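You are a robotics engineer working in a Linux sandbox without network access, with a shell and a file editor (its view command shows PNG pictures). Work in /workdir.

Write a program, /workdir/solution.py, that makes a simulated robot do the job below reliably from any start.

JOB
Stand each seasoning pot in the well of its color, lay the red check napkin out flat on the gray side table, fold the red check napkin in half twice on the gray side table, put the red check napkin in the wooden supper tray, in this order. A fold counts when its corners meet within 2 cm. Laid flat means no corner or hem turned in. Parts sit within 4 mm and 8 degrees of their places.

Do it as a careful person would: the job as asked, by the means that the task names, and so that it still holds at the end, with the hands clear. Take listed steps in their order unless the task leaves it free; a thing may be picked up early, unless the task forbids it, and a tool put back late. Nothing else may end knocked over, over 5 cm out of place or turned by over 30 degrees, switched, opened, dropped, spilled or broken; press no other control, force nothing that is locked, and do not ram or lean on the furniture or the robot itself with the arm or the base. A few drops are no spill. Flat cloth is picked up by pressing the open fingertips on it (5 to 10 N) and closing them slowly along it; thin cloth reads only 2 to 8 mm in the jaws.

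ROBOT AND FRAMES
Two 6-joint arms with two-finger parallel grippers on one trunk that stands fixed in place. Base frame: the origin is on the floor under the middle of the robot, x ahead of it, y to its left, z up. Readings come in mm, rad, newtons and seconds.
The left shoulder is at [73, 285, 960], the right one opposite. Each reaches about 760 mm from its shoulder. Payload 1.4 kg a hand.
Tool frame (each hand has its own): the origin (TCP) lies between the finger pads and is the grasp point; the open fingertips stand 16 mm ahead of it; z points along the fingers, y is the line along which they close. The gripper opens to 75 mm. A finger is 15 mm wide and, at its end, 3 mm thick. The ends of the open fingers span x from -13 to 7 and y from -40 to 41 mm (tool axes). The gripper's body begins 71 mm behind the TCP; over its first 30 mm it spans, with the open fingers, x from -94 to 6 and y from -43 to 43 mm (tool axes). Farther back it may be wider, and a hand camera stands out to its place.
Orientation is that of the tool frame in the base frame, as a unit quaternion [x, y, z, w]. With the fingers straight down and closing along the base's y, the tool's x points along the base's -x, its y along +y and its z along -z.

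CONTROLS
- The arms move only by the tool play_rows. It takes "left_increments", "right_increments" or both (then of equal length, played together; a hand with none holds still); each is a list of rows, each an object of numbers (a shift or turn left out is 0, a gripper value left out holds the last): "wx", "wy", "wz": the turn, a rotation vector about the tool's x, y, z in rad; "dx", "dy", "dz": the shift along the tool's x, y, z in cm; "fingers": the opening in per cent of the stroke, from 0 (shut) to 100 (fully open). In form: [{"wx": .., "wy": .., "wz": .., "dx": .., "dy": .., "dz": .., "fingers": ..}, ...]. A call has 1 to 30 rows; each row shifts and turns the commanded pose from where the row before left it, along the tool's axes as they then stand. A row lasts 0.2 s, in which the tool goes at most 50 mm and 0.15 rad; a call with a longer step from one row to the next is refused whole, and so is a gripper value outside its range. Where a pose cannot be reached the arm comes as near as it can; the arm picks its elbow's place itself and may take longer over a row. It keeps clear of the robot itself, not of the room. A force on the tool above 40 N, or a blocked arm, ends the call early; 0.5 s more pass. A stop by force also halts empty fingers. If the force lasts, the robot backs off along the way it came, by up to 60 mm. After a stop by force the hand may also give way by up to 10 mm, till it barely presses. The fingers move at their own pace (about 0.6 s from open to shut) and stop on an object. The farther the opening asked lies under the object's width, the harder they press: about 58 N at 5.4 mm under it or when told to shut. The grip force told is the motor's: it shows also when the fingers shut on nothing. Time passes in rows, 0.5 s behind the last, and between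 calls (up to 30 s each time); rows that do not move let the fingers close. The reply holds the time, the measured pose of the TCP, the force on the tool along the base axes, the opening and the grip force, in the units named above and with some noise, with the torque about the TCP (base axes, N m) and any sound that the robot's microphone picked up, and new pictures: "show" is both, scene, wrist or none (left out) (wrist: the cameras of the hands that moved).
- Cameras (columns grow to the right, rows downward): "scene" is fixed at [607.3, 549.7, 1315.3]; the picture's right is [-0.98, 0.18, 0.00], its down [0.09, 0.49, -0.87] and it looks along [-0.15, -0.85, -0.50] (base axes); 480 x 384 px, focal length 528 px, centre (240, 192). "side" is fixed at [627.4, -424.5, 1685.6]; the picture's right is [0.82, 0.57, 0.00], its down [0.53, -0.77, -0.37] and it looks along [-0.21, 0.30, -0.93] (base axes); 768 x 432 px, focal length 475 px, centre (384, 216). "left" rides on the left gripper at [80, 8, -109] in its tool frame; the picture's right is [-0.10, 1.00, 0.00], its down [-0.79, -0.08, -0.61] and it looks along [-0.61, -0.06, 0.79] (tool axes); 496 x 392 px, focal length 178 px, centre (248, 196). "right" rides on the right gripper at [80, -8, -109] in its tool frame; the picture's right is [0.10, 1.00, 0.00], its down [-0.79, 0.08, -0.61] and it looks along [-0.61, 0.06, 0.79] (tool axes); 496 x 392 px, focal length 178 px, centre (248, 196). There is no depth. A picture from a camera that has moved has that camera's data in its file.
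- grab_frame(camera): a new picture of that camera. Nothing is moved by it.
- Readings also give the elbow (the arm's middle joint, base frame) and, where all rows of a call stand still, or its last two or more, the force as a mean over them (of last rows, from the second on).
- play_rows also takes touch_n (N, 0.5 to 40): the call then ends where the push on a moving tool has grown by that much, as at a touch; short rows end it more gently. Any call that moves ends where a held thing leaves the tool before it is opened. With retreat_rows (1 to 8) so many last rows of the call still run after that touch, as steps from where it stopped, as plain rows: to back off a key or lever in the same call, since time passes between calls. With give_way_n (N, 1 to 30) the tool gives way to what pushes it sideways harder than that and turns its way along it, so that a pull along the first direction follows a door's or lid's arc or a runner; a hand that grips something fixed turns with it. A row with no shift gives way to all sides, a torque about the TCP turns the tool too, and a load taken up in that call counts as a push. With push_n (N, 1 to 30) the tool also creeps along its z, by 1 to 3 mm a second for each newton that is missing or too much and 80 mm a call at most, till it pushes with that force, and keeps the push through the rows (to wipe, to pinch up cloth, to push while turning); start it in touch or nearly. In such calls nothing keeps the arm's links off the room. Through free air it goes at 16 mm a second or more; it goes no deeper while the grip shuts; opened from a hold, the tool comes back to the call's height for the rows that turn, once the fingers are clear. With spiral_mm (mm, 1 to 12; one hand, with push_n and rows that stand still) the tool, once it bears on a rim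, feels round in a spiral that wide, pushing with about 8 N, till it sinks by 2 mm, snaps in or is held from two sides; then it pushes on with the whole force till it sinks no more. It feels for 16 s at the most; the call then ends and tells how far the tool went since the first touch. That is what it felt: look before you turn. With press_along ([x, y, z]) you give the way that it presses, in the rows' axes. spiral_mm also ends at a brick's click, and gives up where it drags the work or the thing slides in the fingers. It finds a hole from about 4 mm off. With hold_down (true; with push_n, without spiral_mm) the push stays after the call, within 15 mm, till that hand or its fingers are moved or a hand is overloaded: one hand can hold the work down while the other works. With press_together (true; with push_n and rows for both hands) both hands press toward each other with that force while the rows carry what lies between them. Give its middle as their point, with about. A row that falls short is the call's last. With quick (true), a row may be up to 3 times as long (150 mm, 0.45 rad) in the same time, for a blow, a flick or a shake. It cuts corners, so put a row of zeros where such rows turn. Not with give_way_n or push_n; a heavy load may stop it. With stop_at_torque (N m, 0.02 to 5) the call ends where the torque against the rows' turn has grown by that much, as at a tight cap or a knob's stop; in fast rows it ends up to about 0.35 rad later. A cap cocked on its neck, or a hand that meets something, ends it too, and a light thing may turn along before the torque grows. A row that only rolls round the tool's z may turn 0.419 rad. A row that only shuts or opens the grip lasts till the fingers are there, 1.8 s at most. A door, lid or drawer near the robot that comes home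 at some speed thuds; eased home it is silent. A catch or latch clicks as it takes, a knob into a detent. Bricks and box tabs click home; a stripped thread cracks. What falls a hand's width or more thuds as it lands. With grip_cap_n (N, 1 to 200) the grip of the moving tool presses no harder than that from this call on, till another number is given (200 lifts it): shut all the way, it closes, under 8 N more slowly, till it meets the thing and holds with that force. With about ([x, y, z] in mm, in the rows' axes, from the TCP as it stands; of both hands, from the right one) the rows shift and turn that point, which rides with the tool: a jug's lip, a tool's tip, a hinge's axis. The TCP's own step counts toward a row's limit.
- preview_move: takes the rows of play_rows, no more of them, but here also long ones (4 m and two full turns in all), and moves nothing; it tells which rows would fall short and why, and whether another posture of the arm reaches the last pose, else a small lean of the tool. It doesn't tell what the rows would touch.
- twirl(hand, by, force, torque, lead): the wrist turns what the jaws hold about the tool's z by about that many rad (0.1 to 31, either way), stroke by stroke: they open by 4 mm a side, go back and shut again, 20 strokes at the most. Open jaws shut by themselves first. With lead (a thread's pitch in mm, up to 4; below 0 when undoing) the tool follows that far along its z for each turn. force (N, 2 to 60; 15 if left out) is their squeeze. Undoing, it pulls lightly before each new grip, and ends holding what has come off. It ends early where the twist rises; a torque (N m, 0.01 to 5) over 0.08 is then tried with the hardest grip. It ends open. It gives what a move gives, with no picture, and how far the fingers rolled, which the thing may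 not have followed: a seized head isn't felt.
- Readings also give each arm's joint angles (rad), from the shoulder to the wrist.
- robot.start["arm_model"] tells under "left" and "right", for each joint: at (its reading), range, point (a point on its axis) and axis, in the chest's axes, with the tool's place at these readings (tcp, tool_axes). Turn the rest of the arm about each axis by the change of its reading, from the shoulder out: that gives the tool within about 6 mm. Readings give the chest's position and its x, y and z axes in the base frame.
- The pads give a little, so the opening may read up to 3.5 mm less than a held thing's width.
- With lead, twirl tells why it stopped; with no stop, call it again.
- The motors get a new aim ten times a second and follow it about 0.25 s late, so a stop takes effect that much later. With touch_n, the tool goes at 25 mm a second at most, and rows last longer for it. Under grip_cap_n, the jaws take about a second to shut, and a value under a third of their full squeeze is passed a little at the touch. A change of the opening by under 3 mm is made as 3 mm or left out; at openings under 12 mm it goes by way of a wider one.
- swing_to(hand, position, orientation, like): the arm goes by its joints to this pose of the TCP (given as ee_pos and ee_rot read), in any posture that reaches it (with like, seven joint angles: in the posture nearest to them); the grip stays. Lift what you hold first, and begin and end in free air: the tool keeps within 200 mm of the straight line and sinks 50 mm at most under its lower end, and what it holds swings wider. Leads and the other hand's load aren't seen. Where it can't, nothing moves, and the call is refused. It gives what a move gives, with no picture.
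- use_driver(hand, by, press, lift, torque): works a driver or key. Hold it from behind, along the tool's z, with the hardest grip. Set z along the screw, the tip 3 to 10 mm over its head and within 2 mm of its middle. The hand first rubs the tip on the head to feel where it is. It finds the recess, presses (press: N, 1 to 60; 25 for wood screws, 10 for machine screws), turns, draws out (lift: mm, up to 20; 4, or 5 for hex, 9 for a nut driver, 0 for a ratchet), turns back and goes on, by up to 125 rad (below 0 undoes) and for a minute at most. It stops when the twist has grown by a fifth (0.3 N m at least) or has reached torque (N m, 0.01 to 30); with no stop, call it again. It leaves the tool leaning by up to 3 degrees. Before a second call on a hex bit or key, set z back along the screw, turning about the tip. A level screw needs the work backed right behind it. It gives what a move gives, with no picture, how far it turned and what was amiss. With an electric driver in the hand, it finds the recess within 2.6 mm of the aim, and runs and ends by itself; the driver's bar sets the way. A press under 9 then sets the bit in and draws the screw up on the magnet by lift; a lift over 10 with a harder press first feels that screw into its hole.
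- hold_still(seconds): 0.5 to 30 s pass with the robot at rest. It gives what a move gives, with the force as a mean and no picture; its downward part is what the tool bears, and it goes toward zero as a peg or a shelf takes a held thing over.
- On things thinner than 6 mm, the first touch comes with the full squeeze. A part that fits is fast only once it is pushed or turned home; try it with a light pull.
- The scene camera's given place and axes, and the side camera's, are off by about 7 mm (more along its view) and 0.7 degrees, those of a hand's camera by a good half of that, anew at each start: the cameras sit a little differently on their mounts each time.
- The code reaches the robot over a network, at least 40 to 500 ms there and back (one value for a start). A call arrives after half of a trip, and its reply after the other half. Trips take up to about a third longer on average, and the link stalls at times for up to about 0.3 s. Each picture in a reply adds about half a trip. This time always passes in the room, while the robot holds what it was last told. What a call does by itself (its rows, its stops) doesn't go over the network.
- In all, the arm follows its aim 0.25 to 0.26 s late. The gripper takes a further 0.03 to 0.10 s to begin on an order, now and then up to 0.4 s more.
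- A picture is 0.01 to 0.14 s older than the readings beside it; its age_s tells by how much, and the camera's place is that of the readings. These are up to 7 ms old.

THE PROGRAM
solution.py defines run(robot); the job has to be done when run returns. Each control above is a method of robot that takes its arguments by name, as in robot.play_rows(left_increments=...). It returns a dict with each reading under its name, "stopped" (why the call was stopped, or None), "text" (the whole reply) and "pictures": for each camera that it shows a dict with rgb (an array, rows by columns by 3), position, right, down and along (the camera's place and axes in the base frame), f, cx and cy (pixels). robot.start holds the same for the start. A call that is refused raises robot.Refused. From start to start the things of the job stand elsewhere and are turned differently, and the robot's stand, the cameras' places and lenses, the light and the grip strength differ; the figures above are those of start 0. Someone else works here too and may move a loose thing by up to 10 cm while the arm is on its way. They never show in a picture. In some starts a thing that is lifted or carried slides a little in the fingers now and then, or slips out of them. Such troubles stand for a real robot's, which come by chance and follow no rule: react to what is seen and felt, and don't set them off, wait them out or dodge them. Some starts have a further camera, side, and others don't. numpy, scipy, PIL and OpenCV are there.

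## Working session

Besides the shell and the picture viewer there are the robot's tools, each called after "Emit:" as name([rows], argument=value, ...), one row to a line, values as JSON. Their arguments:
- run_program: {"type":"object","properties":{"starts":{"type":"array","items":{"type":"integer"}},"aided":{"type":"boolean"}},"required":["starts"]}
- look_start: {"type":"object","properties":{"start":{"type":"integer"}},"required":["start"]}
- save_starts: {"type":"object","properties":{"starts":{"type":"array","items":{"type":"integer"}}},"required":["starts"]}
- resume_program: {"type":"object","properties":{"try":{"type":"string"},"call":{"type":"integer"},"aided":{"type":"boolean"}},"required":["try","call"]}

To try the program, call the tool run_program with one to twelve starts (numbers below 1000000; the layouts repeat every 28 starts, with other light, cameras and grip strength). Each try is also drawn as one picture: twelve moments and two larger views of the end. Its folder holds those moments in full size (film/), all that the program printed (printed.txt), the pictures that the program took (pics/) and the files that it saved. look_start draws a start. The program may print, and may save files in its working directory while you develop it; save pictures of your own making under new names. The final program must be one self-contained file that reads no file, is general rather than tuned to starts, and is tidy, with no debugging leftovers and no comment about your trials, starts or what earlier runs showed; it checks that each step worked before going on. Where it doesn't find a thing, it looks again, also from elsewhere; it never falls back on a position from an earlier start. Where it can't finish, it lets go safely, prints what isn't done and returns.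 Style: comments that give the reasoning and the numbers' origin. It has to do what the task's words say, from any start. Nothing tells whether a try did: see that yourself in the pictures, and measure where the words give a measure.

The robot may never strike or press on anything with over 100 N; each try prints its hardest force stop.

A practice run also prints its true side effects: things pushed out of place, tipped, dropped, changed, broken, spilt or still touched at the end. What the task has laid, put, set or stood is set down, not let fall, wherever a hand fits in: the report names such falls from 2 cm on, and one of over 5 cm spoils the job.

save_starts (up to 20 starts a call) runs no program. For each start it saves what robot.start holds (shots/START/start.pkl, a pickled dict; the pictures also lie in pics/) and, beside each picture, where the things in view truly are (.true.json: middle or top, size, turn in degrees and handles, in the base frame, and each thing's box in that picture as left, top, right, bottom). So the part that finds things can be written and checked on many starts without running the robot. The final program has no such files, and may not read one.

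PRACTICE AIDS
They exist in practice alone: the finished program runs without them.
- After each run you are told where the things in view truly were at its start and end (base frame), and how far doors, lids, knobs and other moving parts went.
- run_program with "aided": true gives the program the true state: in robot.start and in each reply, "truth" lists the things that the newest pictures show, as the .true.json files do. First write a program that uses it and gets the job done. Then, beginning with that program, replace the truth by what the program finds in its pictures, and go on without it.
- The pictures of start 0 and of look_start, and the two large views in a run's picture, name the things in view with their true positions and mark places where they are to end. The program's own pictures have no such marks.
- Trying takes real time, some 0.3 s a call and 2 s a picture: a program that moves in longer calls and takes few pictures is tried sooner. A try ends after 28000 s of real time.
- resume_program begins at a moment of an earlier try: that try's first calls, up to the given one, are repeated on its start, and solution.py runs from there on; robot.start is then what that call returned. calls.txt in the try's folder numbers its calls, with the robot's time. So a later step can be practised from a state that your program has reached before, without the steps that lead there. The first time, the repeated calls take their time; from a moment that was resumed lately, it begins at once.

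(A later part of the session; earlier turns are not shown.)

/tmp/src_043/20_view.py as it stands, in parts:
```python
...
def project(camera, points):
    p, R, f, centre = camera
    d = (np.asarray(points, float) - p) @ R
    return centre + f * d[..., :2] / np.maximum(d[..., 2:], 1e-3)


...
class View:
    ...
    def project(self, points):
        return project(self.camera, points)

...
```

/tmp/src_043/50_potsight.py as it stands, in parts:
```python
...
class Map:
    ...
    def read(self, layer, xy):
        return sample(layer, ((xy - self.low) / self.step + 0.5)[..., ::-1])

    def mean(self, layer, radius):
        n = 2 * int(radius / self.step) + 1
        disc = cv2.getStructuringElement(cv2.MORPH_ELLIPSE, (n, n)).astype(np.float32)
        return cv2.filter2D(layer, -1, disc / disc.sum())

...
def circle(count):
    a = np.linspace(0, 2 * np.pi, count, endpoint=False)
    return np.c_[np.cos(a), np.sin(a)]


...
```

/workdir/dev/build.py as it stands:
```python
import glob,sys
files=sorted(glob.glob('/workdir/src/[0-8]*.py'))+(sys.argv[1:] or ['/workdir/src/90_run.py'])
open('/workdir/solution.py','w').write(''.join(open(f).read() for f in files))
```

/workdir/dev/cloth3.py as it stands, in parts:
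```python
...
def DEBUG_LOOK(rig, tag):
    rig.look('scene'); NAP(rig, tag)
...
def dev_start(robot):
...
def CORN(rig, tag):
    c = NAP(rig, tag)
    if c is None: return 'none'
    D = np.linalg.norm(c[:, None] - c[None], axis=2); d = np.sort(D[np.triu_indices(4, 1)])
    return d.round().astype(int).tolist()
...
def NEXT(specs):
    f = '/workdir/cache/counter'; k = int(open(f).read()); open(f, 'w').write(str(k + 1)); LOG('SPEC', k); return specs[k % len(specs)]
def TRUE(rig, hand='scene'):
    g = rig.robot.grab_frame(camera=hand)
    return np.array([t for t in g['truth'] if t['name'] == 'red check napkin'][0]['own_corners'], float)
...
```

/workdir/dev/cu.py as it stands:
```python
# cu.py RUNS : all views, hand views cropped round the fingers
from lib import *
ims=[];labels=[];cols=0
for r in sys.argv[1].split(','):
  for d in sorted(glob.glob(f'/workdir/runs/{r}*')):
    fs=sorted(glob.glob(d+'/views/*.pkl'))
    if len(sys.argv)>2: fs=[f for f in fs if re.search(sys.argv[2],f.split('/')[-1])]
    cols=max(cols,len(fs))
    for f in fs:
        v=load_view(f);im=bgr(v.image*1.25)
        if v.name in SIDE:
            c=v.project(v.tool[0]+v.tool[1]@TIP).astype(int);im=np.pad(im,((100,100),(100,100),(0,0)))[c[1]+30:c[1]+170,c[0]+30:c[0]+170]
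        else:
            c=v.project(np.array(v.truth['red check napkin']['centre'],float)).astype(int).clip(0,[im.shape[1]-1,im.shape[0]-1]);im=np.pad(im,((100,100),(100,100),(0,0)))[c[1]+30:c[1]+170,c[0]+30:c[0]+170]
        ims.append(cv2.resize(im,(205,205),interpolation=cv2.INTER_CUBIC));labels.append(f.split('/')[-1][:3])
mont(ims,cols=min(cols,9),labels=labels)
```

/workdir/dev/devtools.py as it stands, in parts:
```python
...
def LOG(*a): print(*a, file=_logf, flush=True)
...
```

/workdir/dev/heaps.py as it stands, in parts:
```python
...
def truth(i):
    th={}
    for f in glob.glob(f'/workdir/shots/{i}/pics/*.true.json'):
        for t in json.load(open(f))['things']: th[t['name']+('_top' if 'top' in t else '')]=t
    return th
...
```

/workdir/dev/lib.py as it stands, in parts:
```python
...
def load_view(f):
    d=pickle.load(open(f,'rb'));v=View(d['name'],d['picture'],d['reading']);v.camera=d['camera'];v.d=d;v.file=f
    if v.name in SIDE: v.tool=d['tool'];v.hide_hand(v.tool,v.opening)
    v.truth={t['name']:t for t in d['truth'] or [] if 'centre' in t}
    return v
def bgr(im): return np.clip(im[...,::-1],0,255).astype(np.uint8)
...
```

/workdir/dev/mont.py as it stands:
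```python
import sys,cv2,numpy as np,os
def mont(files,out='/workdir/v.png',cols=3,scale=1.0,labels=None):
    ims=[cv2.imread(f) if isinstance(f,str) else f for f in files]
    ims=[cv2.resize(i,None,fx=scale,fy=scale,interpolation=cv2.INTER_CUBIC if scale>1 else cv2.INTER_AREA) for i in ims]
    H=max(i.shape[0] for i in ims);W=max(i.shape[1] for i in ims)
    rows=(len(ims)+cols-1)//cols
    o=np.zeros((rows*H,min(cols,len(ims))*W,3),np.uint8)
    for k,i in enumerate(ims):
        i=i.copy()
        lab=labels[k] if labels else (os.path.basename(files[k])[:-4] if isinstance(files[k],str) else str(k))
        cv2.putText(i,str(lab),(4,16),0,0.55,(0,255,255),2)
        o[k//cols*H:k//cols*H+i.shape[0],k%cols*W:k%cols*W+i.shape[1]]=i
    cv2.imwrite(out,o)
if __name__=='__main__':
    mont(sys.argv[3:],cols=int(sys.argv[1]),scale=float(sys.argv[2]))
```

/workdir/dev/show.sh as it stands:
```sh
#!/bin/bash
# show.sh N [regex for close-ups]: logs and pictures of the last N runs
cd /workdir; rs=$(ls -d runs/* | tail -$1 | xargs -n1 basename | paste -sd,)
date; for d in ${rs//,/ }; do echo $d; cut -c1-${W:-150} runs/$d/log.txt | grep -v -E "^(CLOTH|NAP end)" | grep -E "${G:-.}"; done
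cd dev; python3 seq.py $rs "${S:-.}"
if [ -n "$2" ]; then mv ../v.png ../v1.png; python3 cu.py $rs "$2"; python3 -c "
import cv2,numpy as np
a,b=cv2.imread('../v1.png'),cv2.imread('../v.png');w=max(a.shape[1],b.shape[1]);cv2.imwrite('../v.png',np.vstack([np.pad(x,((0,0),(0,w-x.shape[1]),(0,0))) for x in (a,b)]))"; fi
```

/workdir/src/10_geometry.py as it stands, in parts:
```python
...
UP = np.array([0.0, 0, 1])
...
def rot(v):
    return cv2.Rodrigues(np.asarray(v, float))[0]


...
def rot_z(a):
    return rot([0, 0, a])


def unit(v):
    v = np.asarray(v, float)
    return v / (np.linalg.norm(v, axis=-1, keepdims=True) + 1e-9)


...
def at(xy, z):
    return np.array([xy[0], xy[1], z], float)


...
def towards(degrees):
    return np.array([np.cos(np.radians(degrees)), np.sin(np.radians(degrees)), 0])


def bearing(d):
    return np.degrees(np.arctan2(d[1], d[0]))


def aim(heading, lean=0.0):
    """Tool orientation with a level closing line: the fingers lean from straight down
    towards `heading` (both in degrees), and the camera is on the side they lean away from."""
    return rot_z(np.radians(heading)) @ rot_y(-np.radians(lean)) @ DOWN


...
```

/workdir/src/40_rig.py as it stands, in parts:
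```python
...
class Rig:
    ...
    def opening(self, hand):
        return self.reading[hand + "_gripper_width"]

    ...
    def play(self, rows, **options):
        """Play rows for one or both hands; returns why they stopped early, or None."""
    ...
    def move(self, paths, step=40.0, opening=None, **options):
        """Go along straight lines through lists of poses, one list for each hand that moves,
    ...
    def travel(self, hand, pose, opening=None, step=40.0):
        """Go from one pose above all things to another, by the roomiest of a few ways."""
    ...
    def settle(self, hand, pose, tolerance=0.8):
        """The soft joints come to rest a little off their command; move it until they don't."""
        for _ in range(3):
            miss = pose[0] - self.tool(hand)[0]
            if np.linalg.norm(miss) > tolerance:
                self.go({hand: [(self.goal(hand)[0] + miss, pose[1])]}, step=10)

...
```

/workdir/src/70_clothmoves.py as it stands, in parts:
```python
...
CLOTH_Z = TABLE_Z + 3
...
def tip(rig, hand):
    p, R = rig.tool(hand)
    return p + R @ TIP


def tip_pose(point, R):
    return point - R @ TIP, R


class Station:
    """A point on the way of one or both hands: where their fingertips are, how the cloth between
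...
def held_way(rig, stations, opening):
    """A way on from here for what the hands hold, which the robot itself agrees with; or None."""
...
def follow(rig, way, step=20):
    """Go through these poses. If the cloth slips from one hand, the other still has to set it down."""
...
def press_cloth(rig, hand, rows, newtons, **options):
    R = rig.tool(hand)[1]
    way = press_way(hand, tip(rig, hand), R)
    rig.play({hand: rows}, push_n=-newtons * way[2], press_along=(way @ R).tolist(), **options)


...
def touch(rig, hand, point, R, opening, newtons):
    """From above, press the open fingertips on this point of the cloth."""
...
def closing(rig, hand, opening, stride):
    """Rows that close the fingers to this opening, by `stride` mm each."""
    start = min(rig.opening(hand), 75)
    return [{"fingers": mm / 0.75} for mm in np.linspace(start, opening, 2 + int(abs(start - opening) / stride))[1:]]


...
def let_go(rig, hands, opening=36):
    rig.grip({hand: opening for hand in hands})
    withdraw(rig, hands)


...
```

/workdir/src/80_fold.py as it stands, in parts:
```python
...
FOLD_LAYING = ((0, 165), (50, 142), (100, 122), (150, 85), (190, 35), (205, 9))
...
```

```bash
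cd /workdir; W=200 dev/show.sh 1
```

```text
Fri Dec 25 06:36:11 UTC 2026
067_start14
NAP fold1 view 4 [[-75, 168, 741], [-80, 176, 742], [-70, 456, 744], [-79, 460, 741]] 0.49 754.0 sides [292, 9, 280, 10] t 421.1 real 14 call 0
FOLD2 [ 1 15  7  3] [-127.5  314.4]
   costs [1]
   lay 1 turn 0 lead -90 [-127.5  225. ]
   close right [-1.7 -1.7] 0.01
   pressed right [-129.2  312.7] (0, 12) [-0.1  1.6 -4.6] tilts [0.3 0.3 0.3 0. ] [0.3, 0.07, 0.03]
   crest [ 0.1 -0.  10.2] w 2.4 t 451.0
NAP hang view 6 [[-61, 411, 784], [-68, 413, 793], [-61, 430, 783], [-80, 414, 752]] 0.09 924.0 sides [37, 12, 21, 40] t 456.3 real 65 call 0
   end [39]
NAP fold2 view 10 [[-59, 346, 741], [-69, 333, 741], [-46, 337, 741], [-73, 380, 741]] 0.27 770.0 sides [37, 16, 23, 51] t 484.8 real 96 call 0
TRAY [8 2 0 6] [-145.   217.4]
   costs [5]
   lay 5 turn 12 lead -90 [ 27. -60.]
   close right [ 3.2 -1.4] 0.07
   pressed right [-138.4  232.1] (-12, 12) [-0.8 -0.1 -4.2] tilts [0.1] [0.38, 0.02, 0.03]
   crest [0.8 0.4 5.5] w 2.1 t 503.5
NAP hang view 12 [[103, 105, 787], [93, 107, 795], [108, 124, 824], [85, 110, 782]] 0.08 946.0 sides [19, 13, 37, 50] t 509.9 real 148 call 0
   end [-2]
NAP tray view 13 [[102, 63, 747], [92, 55, 747], [110, 31, 750], [84, 71, 747]] 0.27 776.0 sides [20, 13, 30, 48] t 518.9 real 169 call 0
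```

View /workdir/v.png

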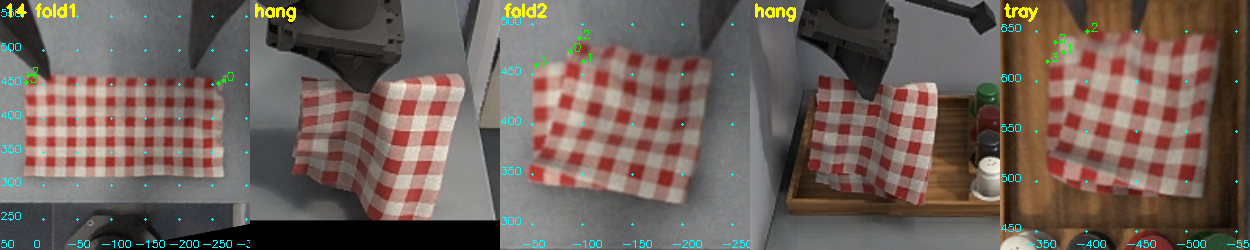

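```bash
cd /workdir; grep -n "NEXT" dev/e2[3-9].py | cut -c1-260; for r in $(ls -d runs/05[0-9]* runs/06[0-4]*); do echo "== $r"; grep -E "SPEC|NAP hang|NAP end|half|shut|lift50|pinched" $r/log.txt | cut -c1-130 | tail -7; done
```

```text
dev/e25.py:4:    opening, newtons, depth = NEXT([(44, 7, 50), (62, 8, 50), (72, 10, 35)])
dev/e26.py:4:    d, newtons, inset, tilt, fixed = NEXT([(28, 8, 14, 35, 1), (34, 8, 28, 35, 1)])
dev/e27.py:4:    d, shift, lean = NEXT([(28, -5, 55)])
dev/e28.py:4:    opening, half, newtons, depth, up = NEXT([(72, 26, 8, 55, 12), (62, 26, 8, 45, 8)])
== runs/050_start14
== runs/051_start14
SPEC 0
   lift50 w 1.8 [-22.4 -22.4  37.1  32.2] z 785.9
NAP hang view 7 [[-47, 384, 771], [-47, 377, 793], [-47, 388, 811], [-76, 320, 795]] 0.11 937.0 sides [74, 23, 21, 76] t 437.3 rea
NAP end view 8 [[31, 348, 741], [18, 349, 742], [-43, 391, 741], [-47, 321, 742]] 0.29 773.0 sides [83, 13, 74, 70] t 447.3 real 6
== runs/052_start14
SPEC 1
   lift50 w 2.4 [-41.2 -40.7  38.9  23.2] z 785.6
NAP hang view 7 [[-30, 371, 783], [-43, 354, 800], [-38, 384, 804], [-39, 366, 786]] 0.11 935.0 sides [11, 27, 31, 25] t 437.9 rea
NAP end view 8 [[11, 352, 742], [-19, 342, 744], [-22, 382, 741], [1, 348, 741]] 0.26 773.0 sides [11, 32, 40, 41] t 447.9 real 74
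== runs/053_start14
SPEC 0
NAP end view 9 [[-77, 176, 741], [-82, 181, 742], [-74, 178, 757], [-125, 255, 743]] 0.26 773.0 sides [92, 7, 17, 93] t 430.6 real
== runs/054_start14
SPEC 1
NAP end view 9 [[-74, 172, 741], [-79, 179, 742], [-95, 193, 747], [-47, 381, 741]] 0.34 771.0 sides [211, 9, 22, 194] t 430.0 rea
== runs/055_start14
SPEC 0
NAP end view 9 [[-73, 172, 741], [-77, 175, 742], [-76, 195, 754], [-85, 208, 758]] 0.27 774.0 sides [42, 5, 23, 16] t 430.7 real 
== runs/056_start14
SPEC 1
NAP end view 9 [[-72, 175, 741], [-79, 176, 742], [-68, 196, 759], [-77, 205, 754]] 0.25 765.0 sides [33, 7, 28, 14] t 430.6 real 
== runs/057_start25
SPEC 0
== runs/058_start25
SPEC 1
NAP hang view 9 [[-108, 446, 789], [-98, 170, 803], [-70, 173, 761], [-54, 456, 802]] 0.23 925.0 sides [56, 277, 51, 286] t 351.6 
== runs/059_start14
SPEC 0
   half w 28.2 [-22.2 -22.2  19.8  18.8] tip -2.8 739.3
   shut w 3.3 [-34.3 -35.3  28.6  11.7] tip -1.5 743.6
   lift50 w 3.3 [-50.4 -52.3  56.2  23.7] tip 3.1 787.4
NAP hang view 5 [[-69, 303, 795], [-77, 304, 808], [-66, 332, 803], [-80, 310, 767]] 0.09 931.0 sides [31, 15, 30, 44] t 447.4 rea
NAP end view 7 [[-69, 351, 741], [-73, 327, 741], [-53, 351, 741], [-75, 392, 741]] 0.28 771.0 sides [41, 24, 31, 47] t 458.6 real
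== runs/060_start14
SPEC 1
   half w 24.0 [-15.9 -16.   14.   14. ] tip -1.8 739.2
   shut w 2.1 [-21.6 -21.6  23.8  15. ] tip 0.4 744.6
   lift50 w 2.1 [-29.6 -30.6  47.8  35.9] tip 2.0 788.1
NAP hang view 5 [[-85, 303, 777], [-86, 305, 798], [-68, 320, 799], [-92, 310, 778]] 0.07 936.0 sides [10, 21, 23, 33] t 426.8 rea
NAP end view 7 [[-73, 375, 741], [-78, 342, 741], [-63, 359, 745], [-84, 380, 742]] 0.26 774.0 sides [12, 33, 23, 30] t 438.1 real
== runs/061_start14
== runs/062_start14
== runs/063_start14
SPEC 0
   half w 24.6 [-29.4 -29.4  24.7  24.7] tip -3.2 739.3
   shut w 2.4 [-35.3 -37.3  26.7  26.7] tip -3.5 753.2
   lift50 w 2.4 [-44.4 -45.3  48.6  48.6] tip 1.6 792.3
NAP hang view 5 [[-66, 325, 783], [-70, 319, 800], [-67, 350, 801], [-78, 324, 787]] 0.09 935.0 sides [13, 18, 31, 32] t 428.6 rea
NAP end view 7 [[-56, 362, 741], [-69, 349, 745], [-55, 357, 745], [-68, 363, 745]] 0.26 758.0 sides [13, 19, 16, 14] t 439.8 real
== runs/064_start14
SPEC 1
   half w 25.8 [-22.3 -22.3  19.7  19.7] tip -1.9 739.5
   shut w 2.4 [-21.3 -21.3  25.6  19.7] tip -1.1 749.3
   lift50 w 2.4 [-40.6 -39.5  46.4  35.4] tip -0.0 793.3
NAP hang view 5 [[-55, 305, 782], [-50, 303, 805], [-49, 323, 804], [-64, 311, 782]] 0.08 938.0 sides [11, 24, 20, 29] t 429.9 rea
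NAP end view 7 [[-46, 365, 741], [-52, 353, 742], [-45, 348, 761], [-53, 367, 742]] 0.25 764.0 sides [7, 13, 21, 28] t 441.1 real 
```

```bash
cd /workdir; cat dev/e26.py; cd dev; python3 seq.py 055,056,063,064 .
```

```text
CAL_RUN = '042'
def run(robot):
    rig = dev_start(robot); hand = 'right'
    d, newtons, inset, tilt, fixed = NEXT([(28, 8, 14, 35, 1), (34, 8, 28, 35, 1)])
    opening = d + 14
    c = TRUE(rig); b, a = (c[0] + c[1]) / 2, (c[2] + c[3]) / 2     # a is taken to b
    along = unit(at(b - a, 0)); inw = np.cross(along, UP)
    p = at(a, CLOTH_Z) + inset * inw + (d - opening / 2) * along + [3, 0, 0]
    R = aim(bearing(along) + 90, 12)
    rig.travel(hand, tip_pose(p + 50 * UP, R), opening=opening)
    def rec(tag):
        rig.look(hand); c1 = np.array([t for t in LAST_TRUTH[0] if t['name'] == 'red check napkin'][0]['own_corners'], float)
        LOG('  ', tag, 'w', rig.opening(hand), (c1 - c)[2:].round().tolist(), tip(rig, hand) - p)
    touch(rig, hand, p, R, opening, newtons); rec('pressed')
    s = np.sign(R[:, 1] @ along)
    for u, v in ((opening, d - 10), (d - 10, 0)):
        n = 1 + (u - v) // 10
        press_cloth(rig, hand, [{"fingers": f / .75, 'dy': fixed * s * (u - v) / n / 20} for f in np.linspace(u, v, n + 1)[1:]], newtons); rec(v)
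    p = at(tip(rig, hand), CLOTH_Z)
    rig.move({hand: [tip_pose(p + 8 * UP, R)]}, step=10)
    rig.move({hand: [tip_pose(p + 45 * UP + 10 * along, R)]}, step=10); rec('lift')
    end = at(b, CLOTH_Z) + inset * inw - d * along + [3, 0, 0]; L = np.linalg.norm(end - p)
    def pose(t, z, k): return tip_pose(p + t * (end - p) + z * UP, rot(np.radians(k * tilt) * np.cross(UP, along)) @ R)
    rig.go({hand: [pose(.18, 85, 0), pose(.35, 108, 0), pose(.5, 112, .3)]}, step=15); DEBUG_LOOK(rig, 'mid')
    rig.go({hand: [pose(.65, 100, .6), pose(.82, 65, 1), pose(.95, 28, 1), pose(1, 8, 1)]}, step=15); DEBUG_LOOK(rig, 'low'); rig.look(hand)
    let_go(rig, [hand], 24); rig.look(hand); DEBUG_LOOK(rig, 'laid'); print(CORN(rig, 'end'))
```

View /workdir/v.png

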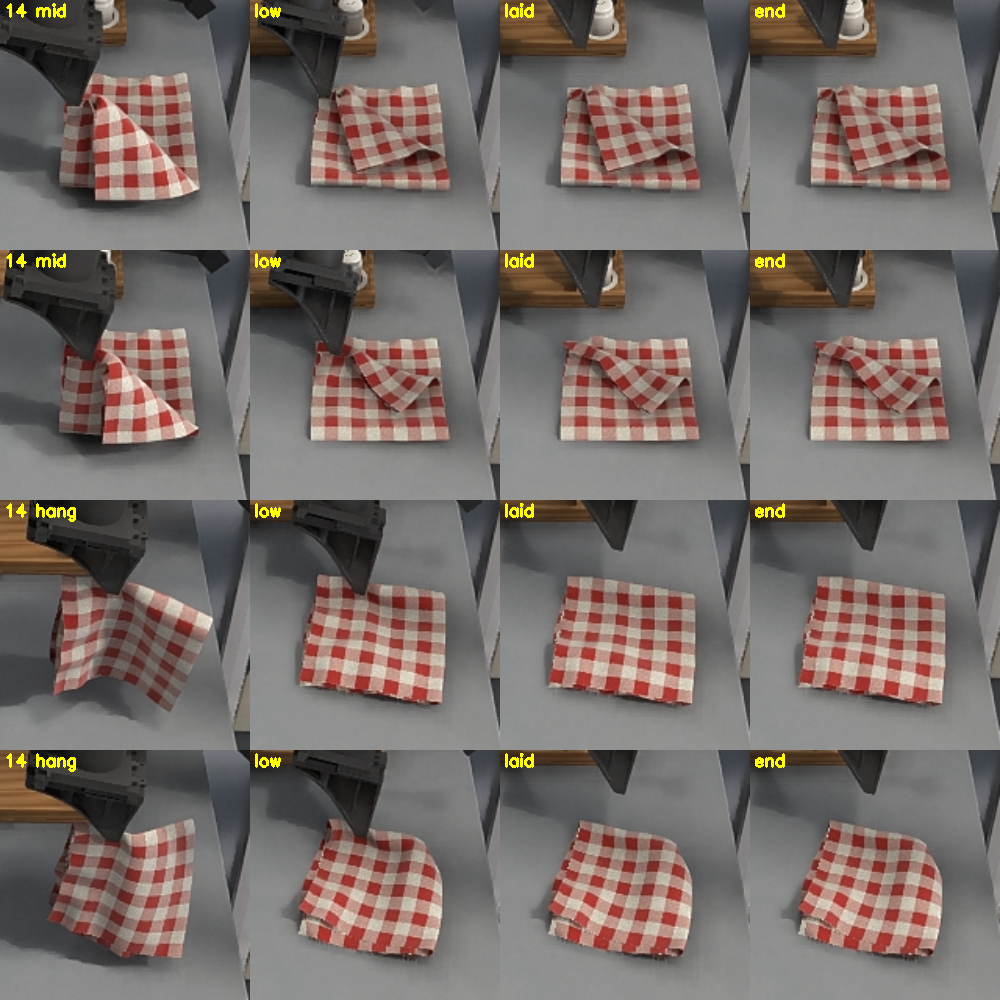

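```bash
cd /workdir; cat > dev/e32.py <<'E'
CAL_RUN = '042'
def run(robot):
    rig = dev_start(robot); hand = 'right'
    spec = NEXT(eval(open('/workdir/cache/specs').read()))
    S = dict(mode='plain', opening=73, half=25, newtons=8, depth=58, up=13, delta=0, lean=12, stride=12, tilt=40); S.update(spec)
    c = TRUE(rig); along = unit(at(c[1] - c[2], 0)); inw = np.cross(along, UP)
    p = at(c.mean(0), CLOTH_Z) + S['depth'] * inw + [3, 0, 0] + S['delta'] * along
    R = aim(bearing(along) + 90, S['lean']); N = S['newtons']
    rig.travel(hand, tip_pose(p + 50 * UP, R), opening=S['opening'])
    c0 = c; out = []
    def rec(tag):
        c1 = TRUE(rig); out.append(f"{tag} {((c1 - c0) @ along).round().astype(int).tolist()} tip {(tip(rig, hand) - p) @ along:.1f} w {rig.opening(hand)}")
    touch(rig, hand, p, R, S['opening'], N); z = tip(rig, hand)[2]
    if S['mode'] == 'plain':
        press_cloth(rig, hand, closing(rig, hand, 0, S['stride']), N); rec('shut')
    else:
        press_cloth(rig, hand, closing(rig, hand, S['half'], S['stride']), N); rec('half')
        q = tip_pose(at(tip(rig, hand), z + 1 + S['up']), R)
        if S['mode'] == 'crest':
            rig.move({hand: [q]}, step=10); rig.settle(hand, q, 1)
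            rig.play({hand: closing(rig, hand, 0, 4)})
        else:
            d = (S['up'] + 6) / 40 * UP @ R
            rig.play({hand: [dict(dx=d[0], dy=d[1], dz=d[2], fingers=f / .75) for f in (S['half'], S['half'] - 4, S['half'] - 10, 6)] + [{'fingers': 0}]})
        rec('shut')
    rig.move({hand: [tip_pose(at(tip(rig, hand), 800), R), tip_pose(p + 172 * UP, R)]}, step=15); DEBUG_LOOK(rig, 'hang'); h = rig.corners[:, 2].round().astype(int).tolist()
    lead = bearing(along)
    way = held_way(rig, [Station({hand: p + (s - 135) * towards(lead) + z * UP}, rot(np.radians(min(i / 3, 1) * S['tilt']) * np.cross(UP, towards(lead))) @ rot_z(np.radians(lead + 90)), 3) for i, (s, z) in enumerate(FOLD_LAYING)], 44)
    follow(rig, way, step=15); let_go(rig, [hand], 16); DEBUG_LOOK(rig, 'laid')
    LOG('RES', spec, *out, 'hang', h, CORN(rig, 'end'))
E
echo "[dict(newtons=10), dict(newtons=20), dict(mode='crest',delta=-4), dict(mode='crest',delta=4), dict(mode='both'), dict(newtons=10,lean=2)]" > cache/specs; echo 0 > cache/counter
python3 dev/build.py dev/devtools.py dev/cloth3.py dev/e32.py
```

```text
(no output)
```

Emit:
resume_program(try="045_start14", call=251, aided=true)

```text
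start 14: the program ran to its end; ended at 437 s after 19 calls; force stops 0; side effects: none; picture: runs/068_start14/film.png
truly, at the start (base frame, mm): white seasoning pot middle [334.0, -475.0, 768.0], turned -69.0 degrees; black seasoning pot middle [338.0, -347.0, 768.0], turned -173.0 degrees; red seasoning pot middle [334.0, -549.0, 768.0], turned 158.0 degrees; green seasoning pot middle [379.0, -143.0, 768.0], turned 14.0 degrees; red check napkin middle [581.0, -80.0, 759.0], its own corners [[501.0, -68.0, 741.0], [528.0, -169.0, 741.0], [662.0, -115.0, 741.0], [571.0, 34.0, 765.0]], 28% lying open; gray side table top [485.0, 15.0, 740.0], turned -90.0 degrees; wooden supper tray top [557.0, -430.0, 745.0], turned -90.0 degrees; piston ring middle [420.0, 120.0, 744.0], turned -90.0 degrees; roll of ground lamb middle [510.0, 117.0, 777.0], turned -90.0 degrees; hand wheel middle [347.0, 235.0, 747.0], turned -90.0 degrees; piston middle [425.0, 205.0, 757.0], turned -90.0 degrees; wooden supper tray middle [530.0, -430.0, 752.0], turned -90.0 degrees; small ceramic coaster middle [510.0, 117.0, 743.0], turned 0.0 degrees; stuffer barrel middle [510.0, 199.0, 782.0], turned -90.0 degrees; stuffing nozzle middle [350.0, 332.0, 750.0], turned 0.0 degrees; stuffer base middle [473.0, 335.0, 820.0], turned -90.0 degrees
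truly, at the end (base frame, mm): white seasoning pot middle [419.0, -350.0, 774.0], turned -9.0 degrees; black seasoning pot middle [420.0, -403.0, 774.0], turned -173.0 degrees; red seasoning pot middle [418.0, -458.0, 774.0], turned -127.0 degrees; green seasoning pot middle [420.0, -511.0, 774.0], turned 14.0 degrees; red check napkin middle [392.0, -149.0, 747.0], its own corners [[473.0, -95.0, 741.0], [464.0, -108.0, 741.0], [471.0, -80.0, 741.0], [424.0, -78.0, 740.0]], 27% lying open; gray side table top [485.0, 15.0, 740.0], turned -90.0 degrees; wooden supper tray top [557.0, -430.0, 745.0], turned -90.0 degrees; wooden supper tray middle [530.0, -430.0, 752.0], turned -90.0 degrees; stuffing nozzle middle [350.0, 332.0, 750.0], turned 0.0 degrees; spindle middle [355.0, 440.0, 784.0], turned 0.0 degrees; hand wheel middle [347.0, 235.0, 747.0], turned -90.0 degrees; spindle holder middle [355.0, 440.0, 755.0], turned -90.0 degrees; brass nut middle [333.0, 507.0, 747.0], turned 0.0 degrees; piston ring middle [420.0, 120.0, 744.0], turned -90.0 degrees; piston middle [425.0, 205.0, 757.0], turned -90.0 degrees; roll of ground lamb middle [510.0, 117.0, 777.0], turned -90.0 degrees
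```

Emit:
resume_program(try="045_start14", call=251, aided=true)

```text
start 14: the program ran to its end; ended at 441 s after 18 calls; force stops 0; side effects: none; picture: runs/069_start14/film.png
truly, at the start (base frame, mm): white seasoning pot middle [334.0, -475.0, 768.0], turned -69.0 degrees; black seasoning pot middle [338.0, -347.0, 768.0], turned -173.0 degrees; red seasoning pot middle [334.0, -549.0, 768.0], turned 158.0 degrees; green seasoning pot middle [379.0, -143.0, 768.0], turned 14.0 degrees; red check napkin middle [581.0, -80.0, 759.0], its own corners [[501.0, -68.0, 741.0], [528.0, -169.0, 741.0], [662.0, -115.0, 741.0], [571.0, 34.0, 765.0]], 28% lying open; gray side table top [485.0, 15.0, 740.0], turned -90.0 degrees; wooden supper tray top [557.0, -430.0, 745.0], turned -90.0 degrees; piston ring middle [420.0, 120.0, 744.0], turned -90.0 degrees; roll of ground lamb middle [510.0, 117.0, 777.0], turned -90.0 degrees; hand wheel middle [347.0, 235.0, 747.0], turned -90.0 degrees; piston middle [425.0, 205.0, 757.0], turned -90.0 degrees; wooden supper tray middle [530.0, -430.0, 752.0], turned -90.0 degrees; small ceramic coaster middle [510.0, 117.0, 743.0], turned 0.0 degrees; stuffer barrel middle [510.0, 199.0, 782.0], turned -90.0 degrees; stuffing nozzle middle [350.0, 332.0, 750.0], turned 0.0 degrees; stuffer base middle [473.0, 335.0, 820.0], turned -90.0 degrees
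truly, at the end (base frame, mm): white seasoning pot middle [419.0, -350.0, 774.0], turned -9.0 degrees; black seasoning pot middle [420.0, -403.0, 774.0], turned -173.0 degrees; red seasoning pot middle [418.0, -458.0, 774.0], turned -127.0 degrees; green seasoning pot middle [420.0, -511.0, 774.0], turned 14.0 degrees; red check napkin middle [394.0, -145.0, 749.0], its own corners [[464.0, -94.0, 741.0], [444.0, -103.0, 741.0], [483.0, -95.0, 741.0], [453.0, -91.0, 741.0]], 25% lying open; gray side table top [485.0, 15.0, 740.0], turned -90.0 degrees; wooden supper tray top [557.0, -430.0, 745.0], turned -90.0 degrees; wooden supper tray middle [530.0, -430.0, 752.0], turned -90.0 degrees; stuffing nozzle middle [350.0, 332.0, 750.0], turned 0.0 degrees; spindle middle [355.0, 440.0, 784.0], turned 0.0 degrees; hand wheel middle [347.0, 235.0, 747.0], turned -90.0 degrees; spindle holder middle [355.0, 440.0, 755.0], turned -90.0 degrees; brass nut middle [333.0, 507.0, 747.0], turned 0.0 degrees; piston ring middle [420.0, 120.0, 744.0], turned -90.0 degrees; piston middle [425.0, 205.0, 757.0], turned -90.0 degrees; roll of ground lamb middle [510.0, 117.0, 777.0], turned -90.0 degrees
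```

Emit:
resume_program(try="045_start14", call=251, aided=true)

```text
start 14: the program ran to its end; ended at 436 s after 24 calls; force stops 0; side effects: none; picture: runs/070_start14/film.png
truly, at the start (base frame, mm): white seasoning pot middle [334.0, -475.0, 768.0], turned -69.0 degrees; black seasoning pot middle [338.0, -347.0, 768.0], turned -173.0 degrees; red seasoning pot middle [334.0, -549.0, 768.0], turned 158.0 degrees; green seasoning pot middle [379.0, -143.0, 768.0], turned 14.0 degrees; red check napkin middle [581.0, -80.0, 759.0], its own corners [[501.0, -68.0, 741.0], [528.0, -169.0, 741.0], [662.0, -115.0, 741.0], [571.0, 34.0, 765.0]], 28% lying open; gray side table top [485.0, 15.0, 740.0], turned -90.0 degrees; wooden supper tray top [557.0, -430.0, 745.0], turned -90.0 degrees; piston ring middle [420.0, 120.0, 744.0], turned -90.0 degrees; roll of ground lamb middle [510.0, 117.0, 777.0], turned -90.0 degrees; hand wheel middle [347.0, 235.0, 747.0], turned -90.0 degrees; piston middle [425.0, 205.0, 757.0], turned -90.0 degrees; wooden supper tray middle [530.0, -430.0, 752.0], turned -90.0 degrees; small ceramic coaster middle [510.0, 117.0, 743.0], turned 0.0 degrees; stuffer barrel middle [510.0, 199.0, 782.0], turned -90.0 degrees; stuffing nozzle middle [350.0, 332.0, 750.0], turned 0.0 degrees; stuffer base middle [473.0, 335.0, 820.0], turned -90.0 degrees
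truly, at the end (base frame, mm): white seasoning pot middle [419.0, -350.0, 774.0], turned -9.0 degrees; black seasoning pot middle [420.0, -403.0, 774.0], turned -173.0 degrees; red seasoning pot middle [418.0, -458.0, 774.0], turned -127.0 degrees; green seasoning pot middle [420.0, -511.0, 774.0], turned 14.0 degrees; red check napkin middle [392.0, -120.0, 744.0], its own corners [[464.0, -34.0, 745.0], [471.0, -59.0, 747.0], [468.0, -82.0, 753.0], [454.0, -62.0, 748.0]], 29% lying open; gray side table top [485.0, 15.0, 740.0], turned -90.0 degrees; wooden supper tray top [557.0, -430.0, 745.0], turned -90.0 degrees; wooden supper tray middle [530.0, -430.0, 752.0], turned -90.0 degrees; stuffing nozzle middle [350.0, 332.0, 750.0], turned 0.0 degrees; spindle middle [355.0, 440.0, 784.0], turned 0.0 degrees; hand wheel middle [347.0, 235.0, 747.0], turned -90.0 degrees; spindle holder middle [355.0, 440.0, 755.0], turned -90.0 degrees; brass nut middle [333.0, 507.0, 747.0], turned 0.0 degrees; piston ring middle [420.0, 120.0, 744.0], turned -90.0 degrees; piston middle [425.0, 205.0, 757.0], turned -90.0 degrees; roll of ground lamb middle [510.0, 117.0, 777.0], turned -90.0 degrees
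```

Emit:
resume_program(try="045_start14", call=251, aided=true)

```text
start 14: the program ran to its end; ended at 440 s after 25 calls; force stops 0; side effects: none; picture: runs/071_start14/film.png
truly, at the start (base frame, mm): white seasoning pot middle [334.0, -475.0, 768.0], turned -69.0 degrees; black seasoning pot middle [338.0, -347.0, 768.0], turned -173.0 degrees; red seasoning pot middle [334.0, -549.0, 768.0], turned 158.0 degrees; green seasoning pot middle [379.0, -143.0, 768.0], turned 14.0 degrees; red check napkin middle [581.0, -80.0, 759.0], its own corners [[501.0, -68.0, 741.0], [528.0, -169.0, 741.0], [662.0, -115.0, 741.0], [571.0, 34.0, 765.0]], 28% lying open; gray side table top [485.0, 15.0, 740.0], turned -90.0 degrees; wooden supper tray top [557.0, -430.0, 745.0], turned -90.0 degrees; piston ring middle [420.0, 120.0, 744.0], turned -90.0 degrees; roll of ground lamb middle [510.0, 117.0, 777.0], turned -90.0 degrees; hand wheel middle [347.0, 235.0, 747.0], turned -90.0 degrees; piston middle [425.0, 205.0, 757.0], turned -90.0 degrees; wooden supper tray middle [530.0, -430.0, 752.0], turned -90.0 degrees; small ceramic coaster middle [510.0, 117.0, 743.0], turned 0.0 degrees; stuffer barrel middle [510.0, 199.0, 782.0], turned -90.0 degrees; stuffing nozzle middle [350.0, 332.0, 750.0], turned 0.0 degrees; stuffer base middle [473.0, 335.0, 820.0], turned -90.0 degrees
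truly, at the end (base frame, mm): white seasoning pot middle [419.0, -350.0, 774.0], turned -9.0 degrees; black seasoning pot middle [420.0, -403.0, 774.0], turned -173.0 degrees; red seasoning pot middle [418.0, -458.0, 774.0], turned -127.0 degrees; green seasoning pot middle [420.0, -511.0, 774.0], turned 14.0 degrees; red check napkin middle [393.0, -130.0, 747.0], its own corners [[468.0, -67.0, 741.0], [453.0, -113.0, 752.0], [474.0, -82.0, 747.0], [464.0, -65.0, 741.0]], 26% lying open; gray side table top [485.0, 15.0, 740.0], turned -90.0 degrees; wooden supper tray top [557.0, -430.0, 745.0], turned -90.0 degrees; wooden supper tray middle [530.0, -430.0, 752.0], turned -90.0 degrees; stuffing nozzle middle [350.0, 332.0, 750.0], turned 0.0 degrees; spindle middle [355.0, 440.0, 784.0], turned 0.0 degrees; hand wheel middle [347.0, 235.0, 747.0], turned -90.0 degrees; spindle holder middle [355.0, 440.0, 755.0], turned -90.0 degrees; brass nut middle [333.0, 507.0, 747.0], turned 0.0 degrees; piston middle [425.0, 205.0, 757.0], turned -90.0 degrees; piston ring middle [420.0, 120.0, 744.0], turned -90.0 degrees; stuffer base middle [473.0, 335.0, 820.0], turned -90.0 degrees
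```

Emit:
resume_program(try="045_start14", call=251, aided=true)

```text
start 14: the program ran to its end; ended at 435 s after 22 calls; force stops 0; side effects: none; picture: runs/072_start14/film.png
truly, at the start (base frame, mm): white seasoning pot middle [334.0, -475.0, 768.0], turned -69.0 degrees; black seasoning pot middle [338.0, -347.0, 768.0], turned -173.0 degrees; red seasoning pot middle [334.0, -549.0, 768.0], turned 158.0 degrees; green seasoning pot middle [379.0, -143.0, 768.0], turned 14.0 degrees; red check napkin middle [581.0, -80.0, 759.0], its own corners [[501.0, -68.0, 741.0], [528.0, -169.0, 741.0], [662.0, -115.0, 741.0], [571.0, 34.0, 765.0]], 28% lying open; gray side table top [485.0, 15.0, 740.0], turned -90.0 degrees; wooden supper tray top [557.0, -430.0, 745.0], turned -90.0 degrees; piston ring middle [420.0, 120.0, 744.0], turned -90.0 degrees; roll of ground lamb middle [510.0, 117.0, 777.0], turned -90.0 degrees; hand wheel middle [347.0, 235.0, 747.0], turned -90.0 degrees; piston middle [425.0, 205.0, 757.0], turned -90.0 degrees; wooden supper tray middle [530.0, -430.0, 752.0], turned -90.0 degrees; small ceramic coaster middle [510.0, 117.0, 743.0], turned 0.0 degrees; stuffer barrel middle [510.0, 199.0, 782.0], turned -90.0 degrees; stuffing nozzle middle [350.0, 332.0, 750.0], turned 0.0 degrees; stuffer base middle [473.0, 335.0, 820.0], turned -90.0 degrees
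truly, at the end (base frame, mm): white seasoning pot middle [419.0, -350.0, 774.0], turned -9.0 degrees; black seasoning pot middle [420.0, -403.0, 774.0], turned -173.0 degrees; red seasoning pot middle [418.0, -458.0, 774.0], turned -127.0 degrees; green seasoning pot middle [420.0, -511.0, 774.0], turned 14.0 degrees; red check napkin middle [393.0, -140.0, 748.0], its own corners [[474.0, -91.0, 741.0], [466.0, -109.0, 741.0], [470.0, -76.0, 743.0], [440.0, -82.0, 740.0]], 26% lying open; gray side table top [485.0, 15.0, 740.0], turned -90.0 degrees; wooden supper tray top [557.0, -430.0, 745.0], turned -90.0 degrees; wooden supper tray middle [530.0, -430.0, 752.0], turned -90.0 degrees; stuffing nozzle middle [350.0, 332.0, 750.0], turned 0.0 degrees; spindle middle [355.0, 440.0, 784.0], turned 0.0 degrees; hand wheel middle [347.0, 235.0, 747.0], turned -90.0 degrees; spindle holder middle [355.0, 440.0, 755.0], turned -90.0 degrees; brass nut middle [333.0, 507.0, 747.0], turned 0.0 degrees; piston ring middle [420.0, 120.0, 744.0], turned -90.0 degrees; piston middle [425.0, 205.0, 757.0], turned -90.0 degrees; roll of ground lamb middle [510.0, 117.0, 777.0], turned -90.0 degrees
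```

Emit:
resume_program(try="045_start14", call=251, aided=true)

```text
start 14: the program ran to its end; ended at 437 s after 19 calls; force stops 0; side effects: none; picture: runs/073_start14/film.png
truly, at the start (base frame, mm): white seasoning pot middle [334.0, -475.0, 768.0], turned -69.0 degrees; black seasoning pot middle [338.0, -347.0, 768.0], turned -173.0 degrees; red seasoning pot middle [334.0, -549.0, 768.0], turned 158.0 degrees; green seasoning pot middle [379.0, -143.0, 768.0], turned 14.0 degrees; red check napkin middle [581.0, -80.0, 759.0], its own corners [[501.0, -68.0, 741.0], [528.0, -169.0, 741.0], [662.0, -115.0, 741.0], [571.0, 34.0, 765.0]], 28% lying open; gray side table top [485.0, 15.0, 740.0], turned -90.0 degrees; wooden supper tray top [557.0, -430.0, 745.0], turned -90.0 degrees; piston ring middle [420.0, 120.0, 744.0], turned -90.0 degrees; roll of ground lamb middle [510.0, 117.0, 777.0], turned -90.0 degrees; hand wheel middle [347.0, 235.0, 747.0], turned -90.0 degrees; piston middle [425.0, 205.0, 757.0], turned -90.0 degrees; wooden supper tray middle [530.0, -430.0, 752.0], turned -90.0 degrees; small ceramic coaster middle [510.0, 117.0, 743.0], turned 0.0 degrees; stuffer barrel middle [510.0, 199.0, 782.0], turned -90.0 degrees; stuffing nozzle middle [350.0, 332.0, 750.0], turned 0.0 degrees; stuffer base middle [473.0, 335.0, 820.0], turned -90.0 degrees
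truly, at the end (base frame, mm): white seasoning pot middle [419.0, -350.0, 774.0], turned -9.0 degrees; black seasoning pot middle [420.0, -403.0, 774.0], turned -173.0 degrees; red seasoning pot middle [418.0, -458.0, 774.0], turned -127.0 degrees; green seasoning pot middle [420.0, -511.0, 774.0], turned 14.0 degrees; red check napkin middle [398.0, -152.0, 751.0], its own corners [[482.0, -124.0, 741.0], [457.0, -159.0, 757.0], [479.0, -106.0, 741.0], [433.0, -74.0, 740.0]], 24% lying open; gray side table top [485.0, 15.0, 740.0], turned -90.0 degrees; wooden supper tray top [557.0, -430.0, 745.0], turned -90.0 degrees; wooden supper tray middle [530.0, -430.0, 752.0], turned -90.0 degrees; stuffing nozzle middle [350.0, 332.0, 750.0], turned 0.0 degrees; spindle middle [355.0, 440.0, 784.0], turned 0.0 degrees; hand wheel middle [347.0, 235.0, 747.0], turned -90.0 degrees; spindle holder middle [355.0, 440.0, 755.0], turned -90.0 degrees; brass nut middle [333.0, 507.0, 747.0], turned 0.0 degrees; piston ring middle [420.0, 120.0, 744.0], turned -90.0 degrees; piston middle [425.0, 205.0, 757.0], turned -90.0 degrees; roll of ground lamb middle [510.0, 117.0, 777.0], turned -90.0 degrees
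```

```bash
cd /workdir; W=260 G=RES S='hang|laid' dev/show.sh 6 | grep -v _start
```

```text
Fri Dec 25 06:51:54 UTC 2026
RES {'newtons': 10} shut [-34, -34, 30, 29] tip -2.6 w 10.2 hang [795, 804, 793, 783] [15, 16, 29, 47, 50, 52]
RES {'newtons': 20} shut [-35, -35, 31, 28] tip -1.0 w 3.9 hang [790, 801, 810, 786] [11, 15, 19, 22, 30, 40]
RES {'mode': 'crest', 'delta': -4} half [-23, -24, 23, 20] tip -2.9 w 24.9 shut [-19, -20, 36, 26] tip -1.5 w 2.1 hang [760, 785, 810, 789] [17, 24, 25, 26, 30, 49]
RES {'mode': 'crest', 'delta': 4} half [-23, -25, 24, 19] tip -3.5 w 23.4 shut [-23, -28, 29, 19] tip -3.2 w 2.1 hang [779, 802, 797, 777] [4, 17, 21, 38, 50, 50]
RES {'mode': 'both'} half [-29, -29, 24, 24] tip -3.1 w 23.1 shut [-34, -34, 30, 30] tip 0.3 w 2.7 hang [808, 815, 804, 787] [16, 20, 31, 33, 35, 37]
RES {'newtons': 10, 'lean': 2} shut [-35, -35, 44, 28] tip -2.2 w 2.4 hang [797, 801, 810, 781] [18, 46, 56, 60, 70, 90]
```

View /workdir/v.png

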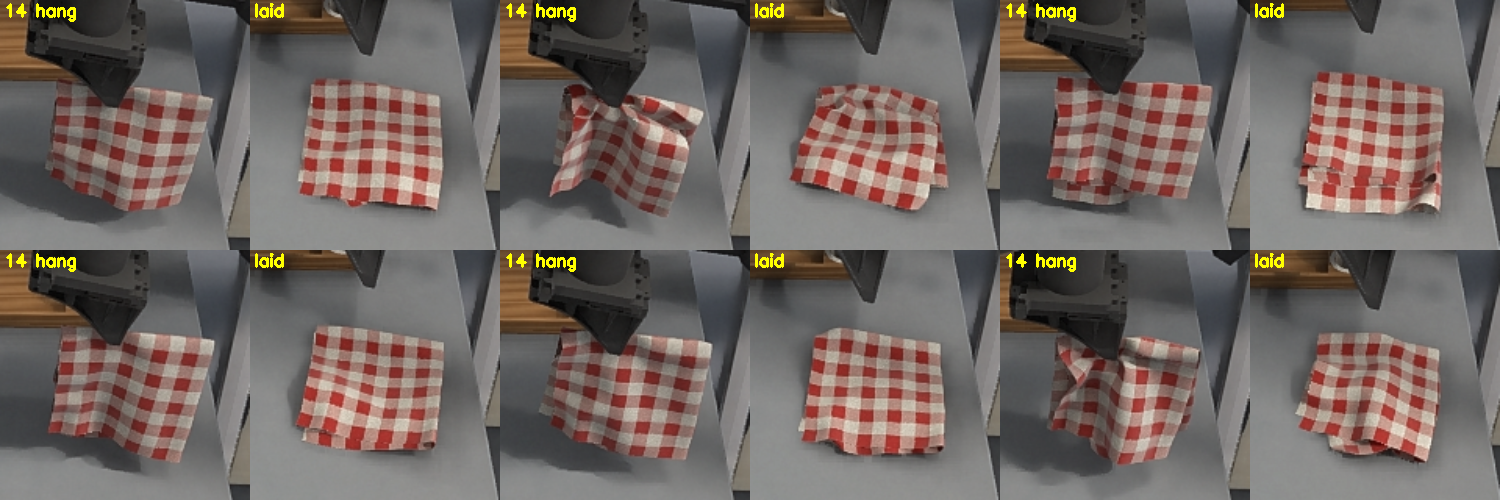

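```bash
cd /workdir; for r in 063 064 067 068 069 070 071 072 073; do grep -E "NAP (hang|laid|fold2)" runs/${r}_start14/log.txt | head -2 | cut -c1-100; done; cd dev; python3 - <<'E'
from lib import *
ims=[]
for r in ('063','068','071','072'):
    for f in sorted(glob.glob(f'/workdir/runs/{r}_start14/views/*scene.pkl'))[:1]:
        v=load_view(f);N=v.truth['red check napkin'];c=v.project(np.array(N['centre'],float)).astype(int)
        im=bgr(v.image*1.2);im=np.pad(im,((100,100),(100,100),(0,0)))[c[1]+30:c[1]+170,c[0]+30:c[0]+170];im=cv2.resize(im,None,fx=3,fy=3,interpolation=cv2.INTER_CUBIC)
        for i,p in enumerate(N['own_corners']):
            u=((v.project(np.array(p,float))-c+70)*3).astype(int);cv2.circle(im,tuple(u),3,(0,255,0),-1);cv2.putText(im,str(i),tuple(u+3),0,.5,(0,255,0))
        ims.append(im)
cv2.imwrite('../v.png',np.hstack(ims))
E
```

```text
NAP hang view 5 [[-66, 325, 783], [-70, 319, 800], [-67, 350, 801], [-78, 324, 787]] 0.09 935.0 side
NAP laid view 7 [[-56, 362, 741], [-69, 349, 745], [-55, 357, 745], [-68, 363, 745]] 0.26 758.0 side
NAP hang view 5 [[-55, 305, 782], [-50, 303, 805], [-49, 323, 804], [-64, 311, 782]] 0.08 938.0 side
NAP laid view 7 [[-46, 365, 741], [-52, 353, 742], [-45, 348, 761], [-53, 367, 742]] 0.25 764.0 side
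NAP hang view 6 [[-61, 411, 784], [-68, 413, 793], [-61, 430, 783], [-80, 414, 752]] 0.09 924.0 side
NAP fold2 view 10 [[-59, 346, 741], [-69, 333, 741], [-46, 337, 741], [-73, 380, 741]] 0.27 770.0 si
NAP hang view 1 [[-64, 303, 795], [-74, 304, 804], [-69, 312, 793], [-112, 312, 783]] 0.08 936.0 sid
NAP laid view 2 [[-59, 339, 741], [-68, 326, 741], [-61, 354, 741], [-108, 356, 740]] 0.27 764.0 sid
NAP hang view 1 [[-69, 293, 790], [-81, 298, 801], [-66, 353, 810], [-82, 310, 786]] 0.09 924.0 side
NAP laid view 2 [[-68, 340, 741], [-88, 331, 741], [-49, 339, 741], [-79, 343, 741]] 0.25 767.0 side
NAP hang view 1 [[-72, 323, 760], [-69, 320, 785], [-66, 340, 810], [-84, 326, 789]] 0.07 933.0 side
NAP laid view 2 [[-68, 400, 745], [-61, 375, 747], [-64, 352, 753], [-78, 372, 748]] 0.29 770.0 side
NAP hang view 1 [[-67, 308, 779], [-69, 307, 802], [-65, 327, 797], [-78, 311, 777]] 0.08 935.0 side
NAP laid view 2 [[-64, 367, 741], [-79, 321, 752], [-58, 352, 747], [-68, 369, 741]] 0.26 770.0 side
NAP hang view 1 [[-52, 300, 808], [-65, 302, 815], [-64, 314, 804], [-91, 308, 787]] 0.08 944.0 side
NAP laid view 2 [[-58, 343, 741], [-66, 325, 741], [-62, 358, 743], [-92, 352, 740]] 0.26 767.0 side
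NAP hang view 1 [[-65, 315, 797], [-80, 314, 801], [-69, 328, 810], [-111, 326, 781]] 0.09 937.0 sid
NAP laid view 2 [[-50, 310, 741], [-75, 275, 757], [-53, 328, 741], [-99, 360, 740]] 0.24 771.0 side
```

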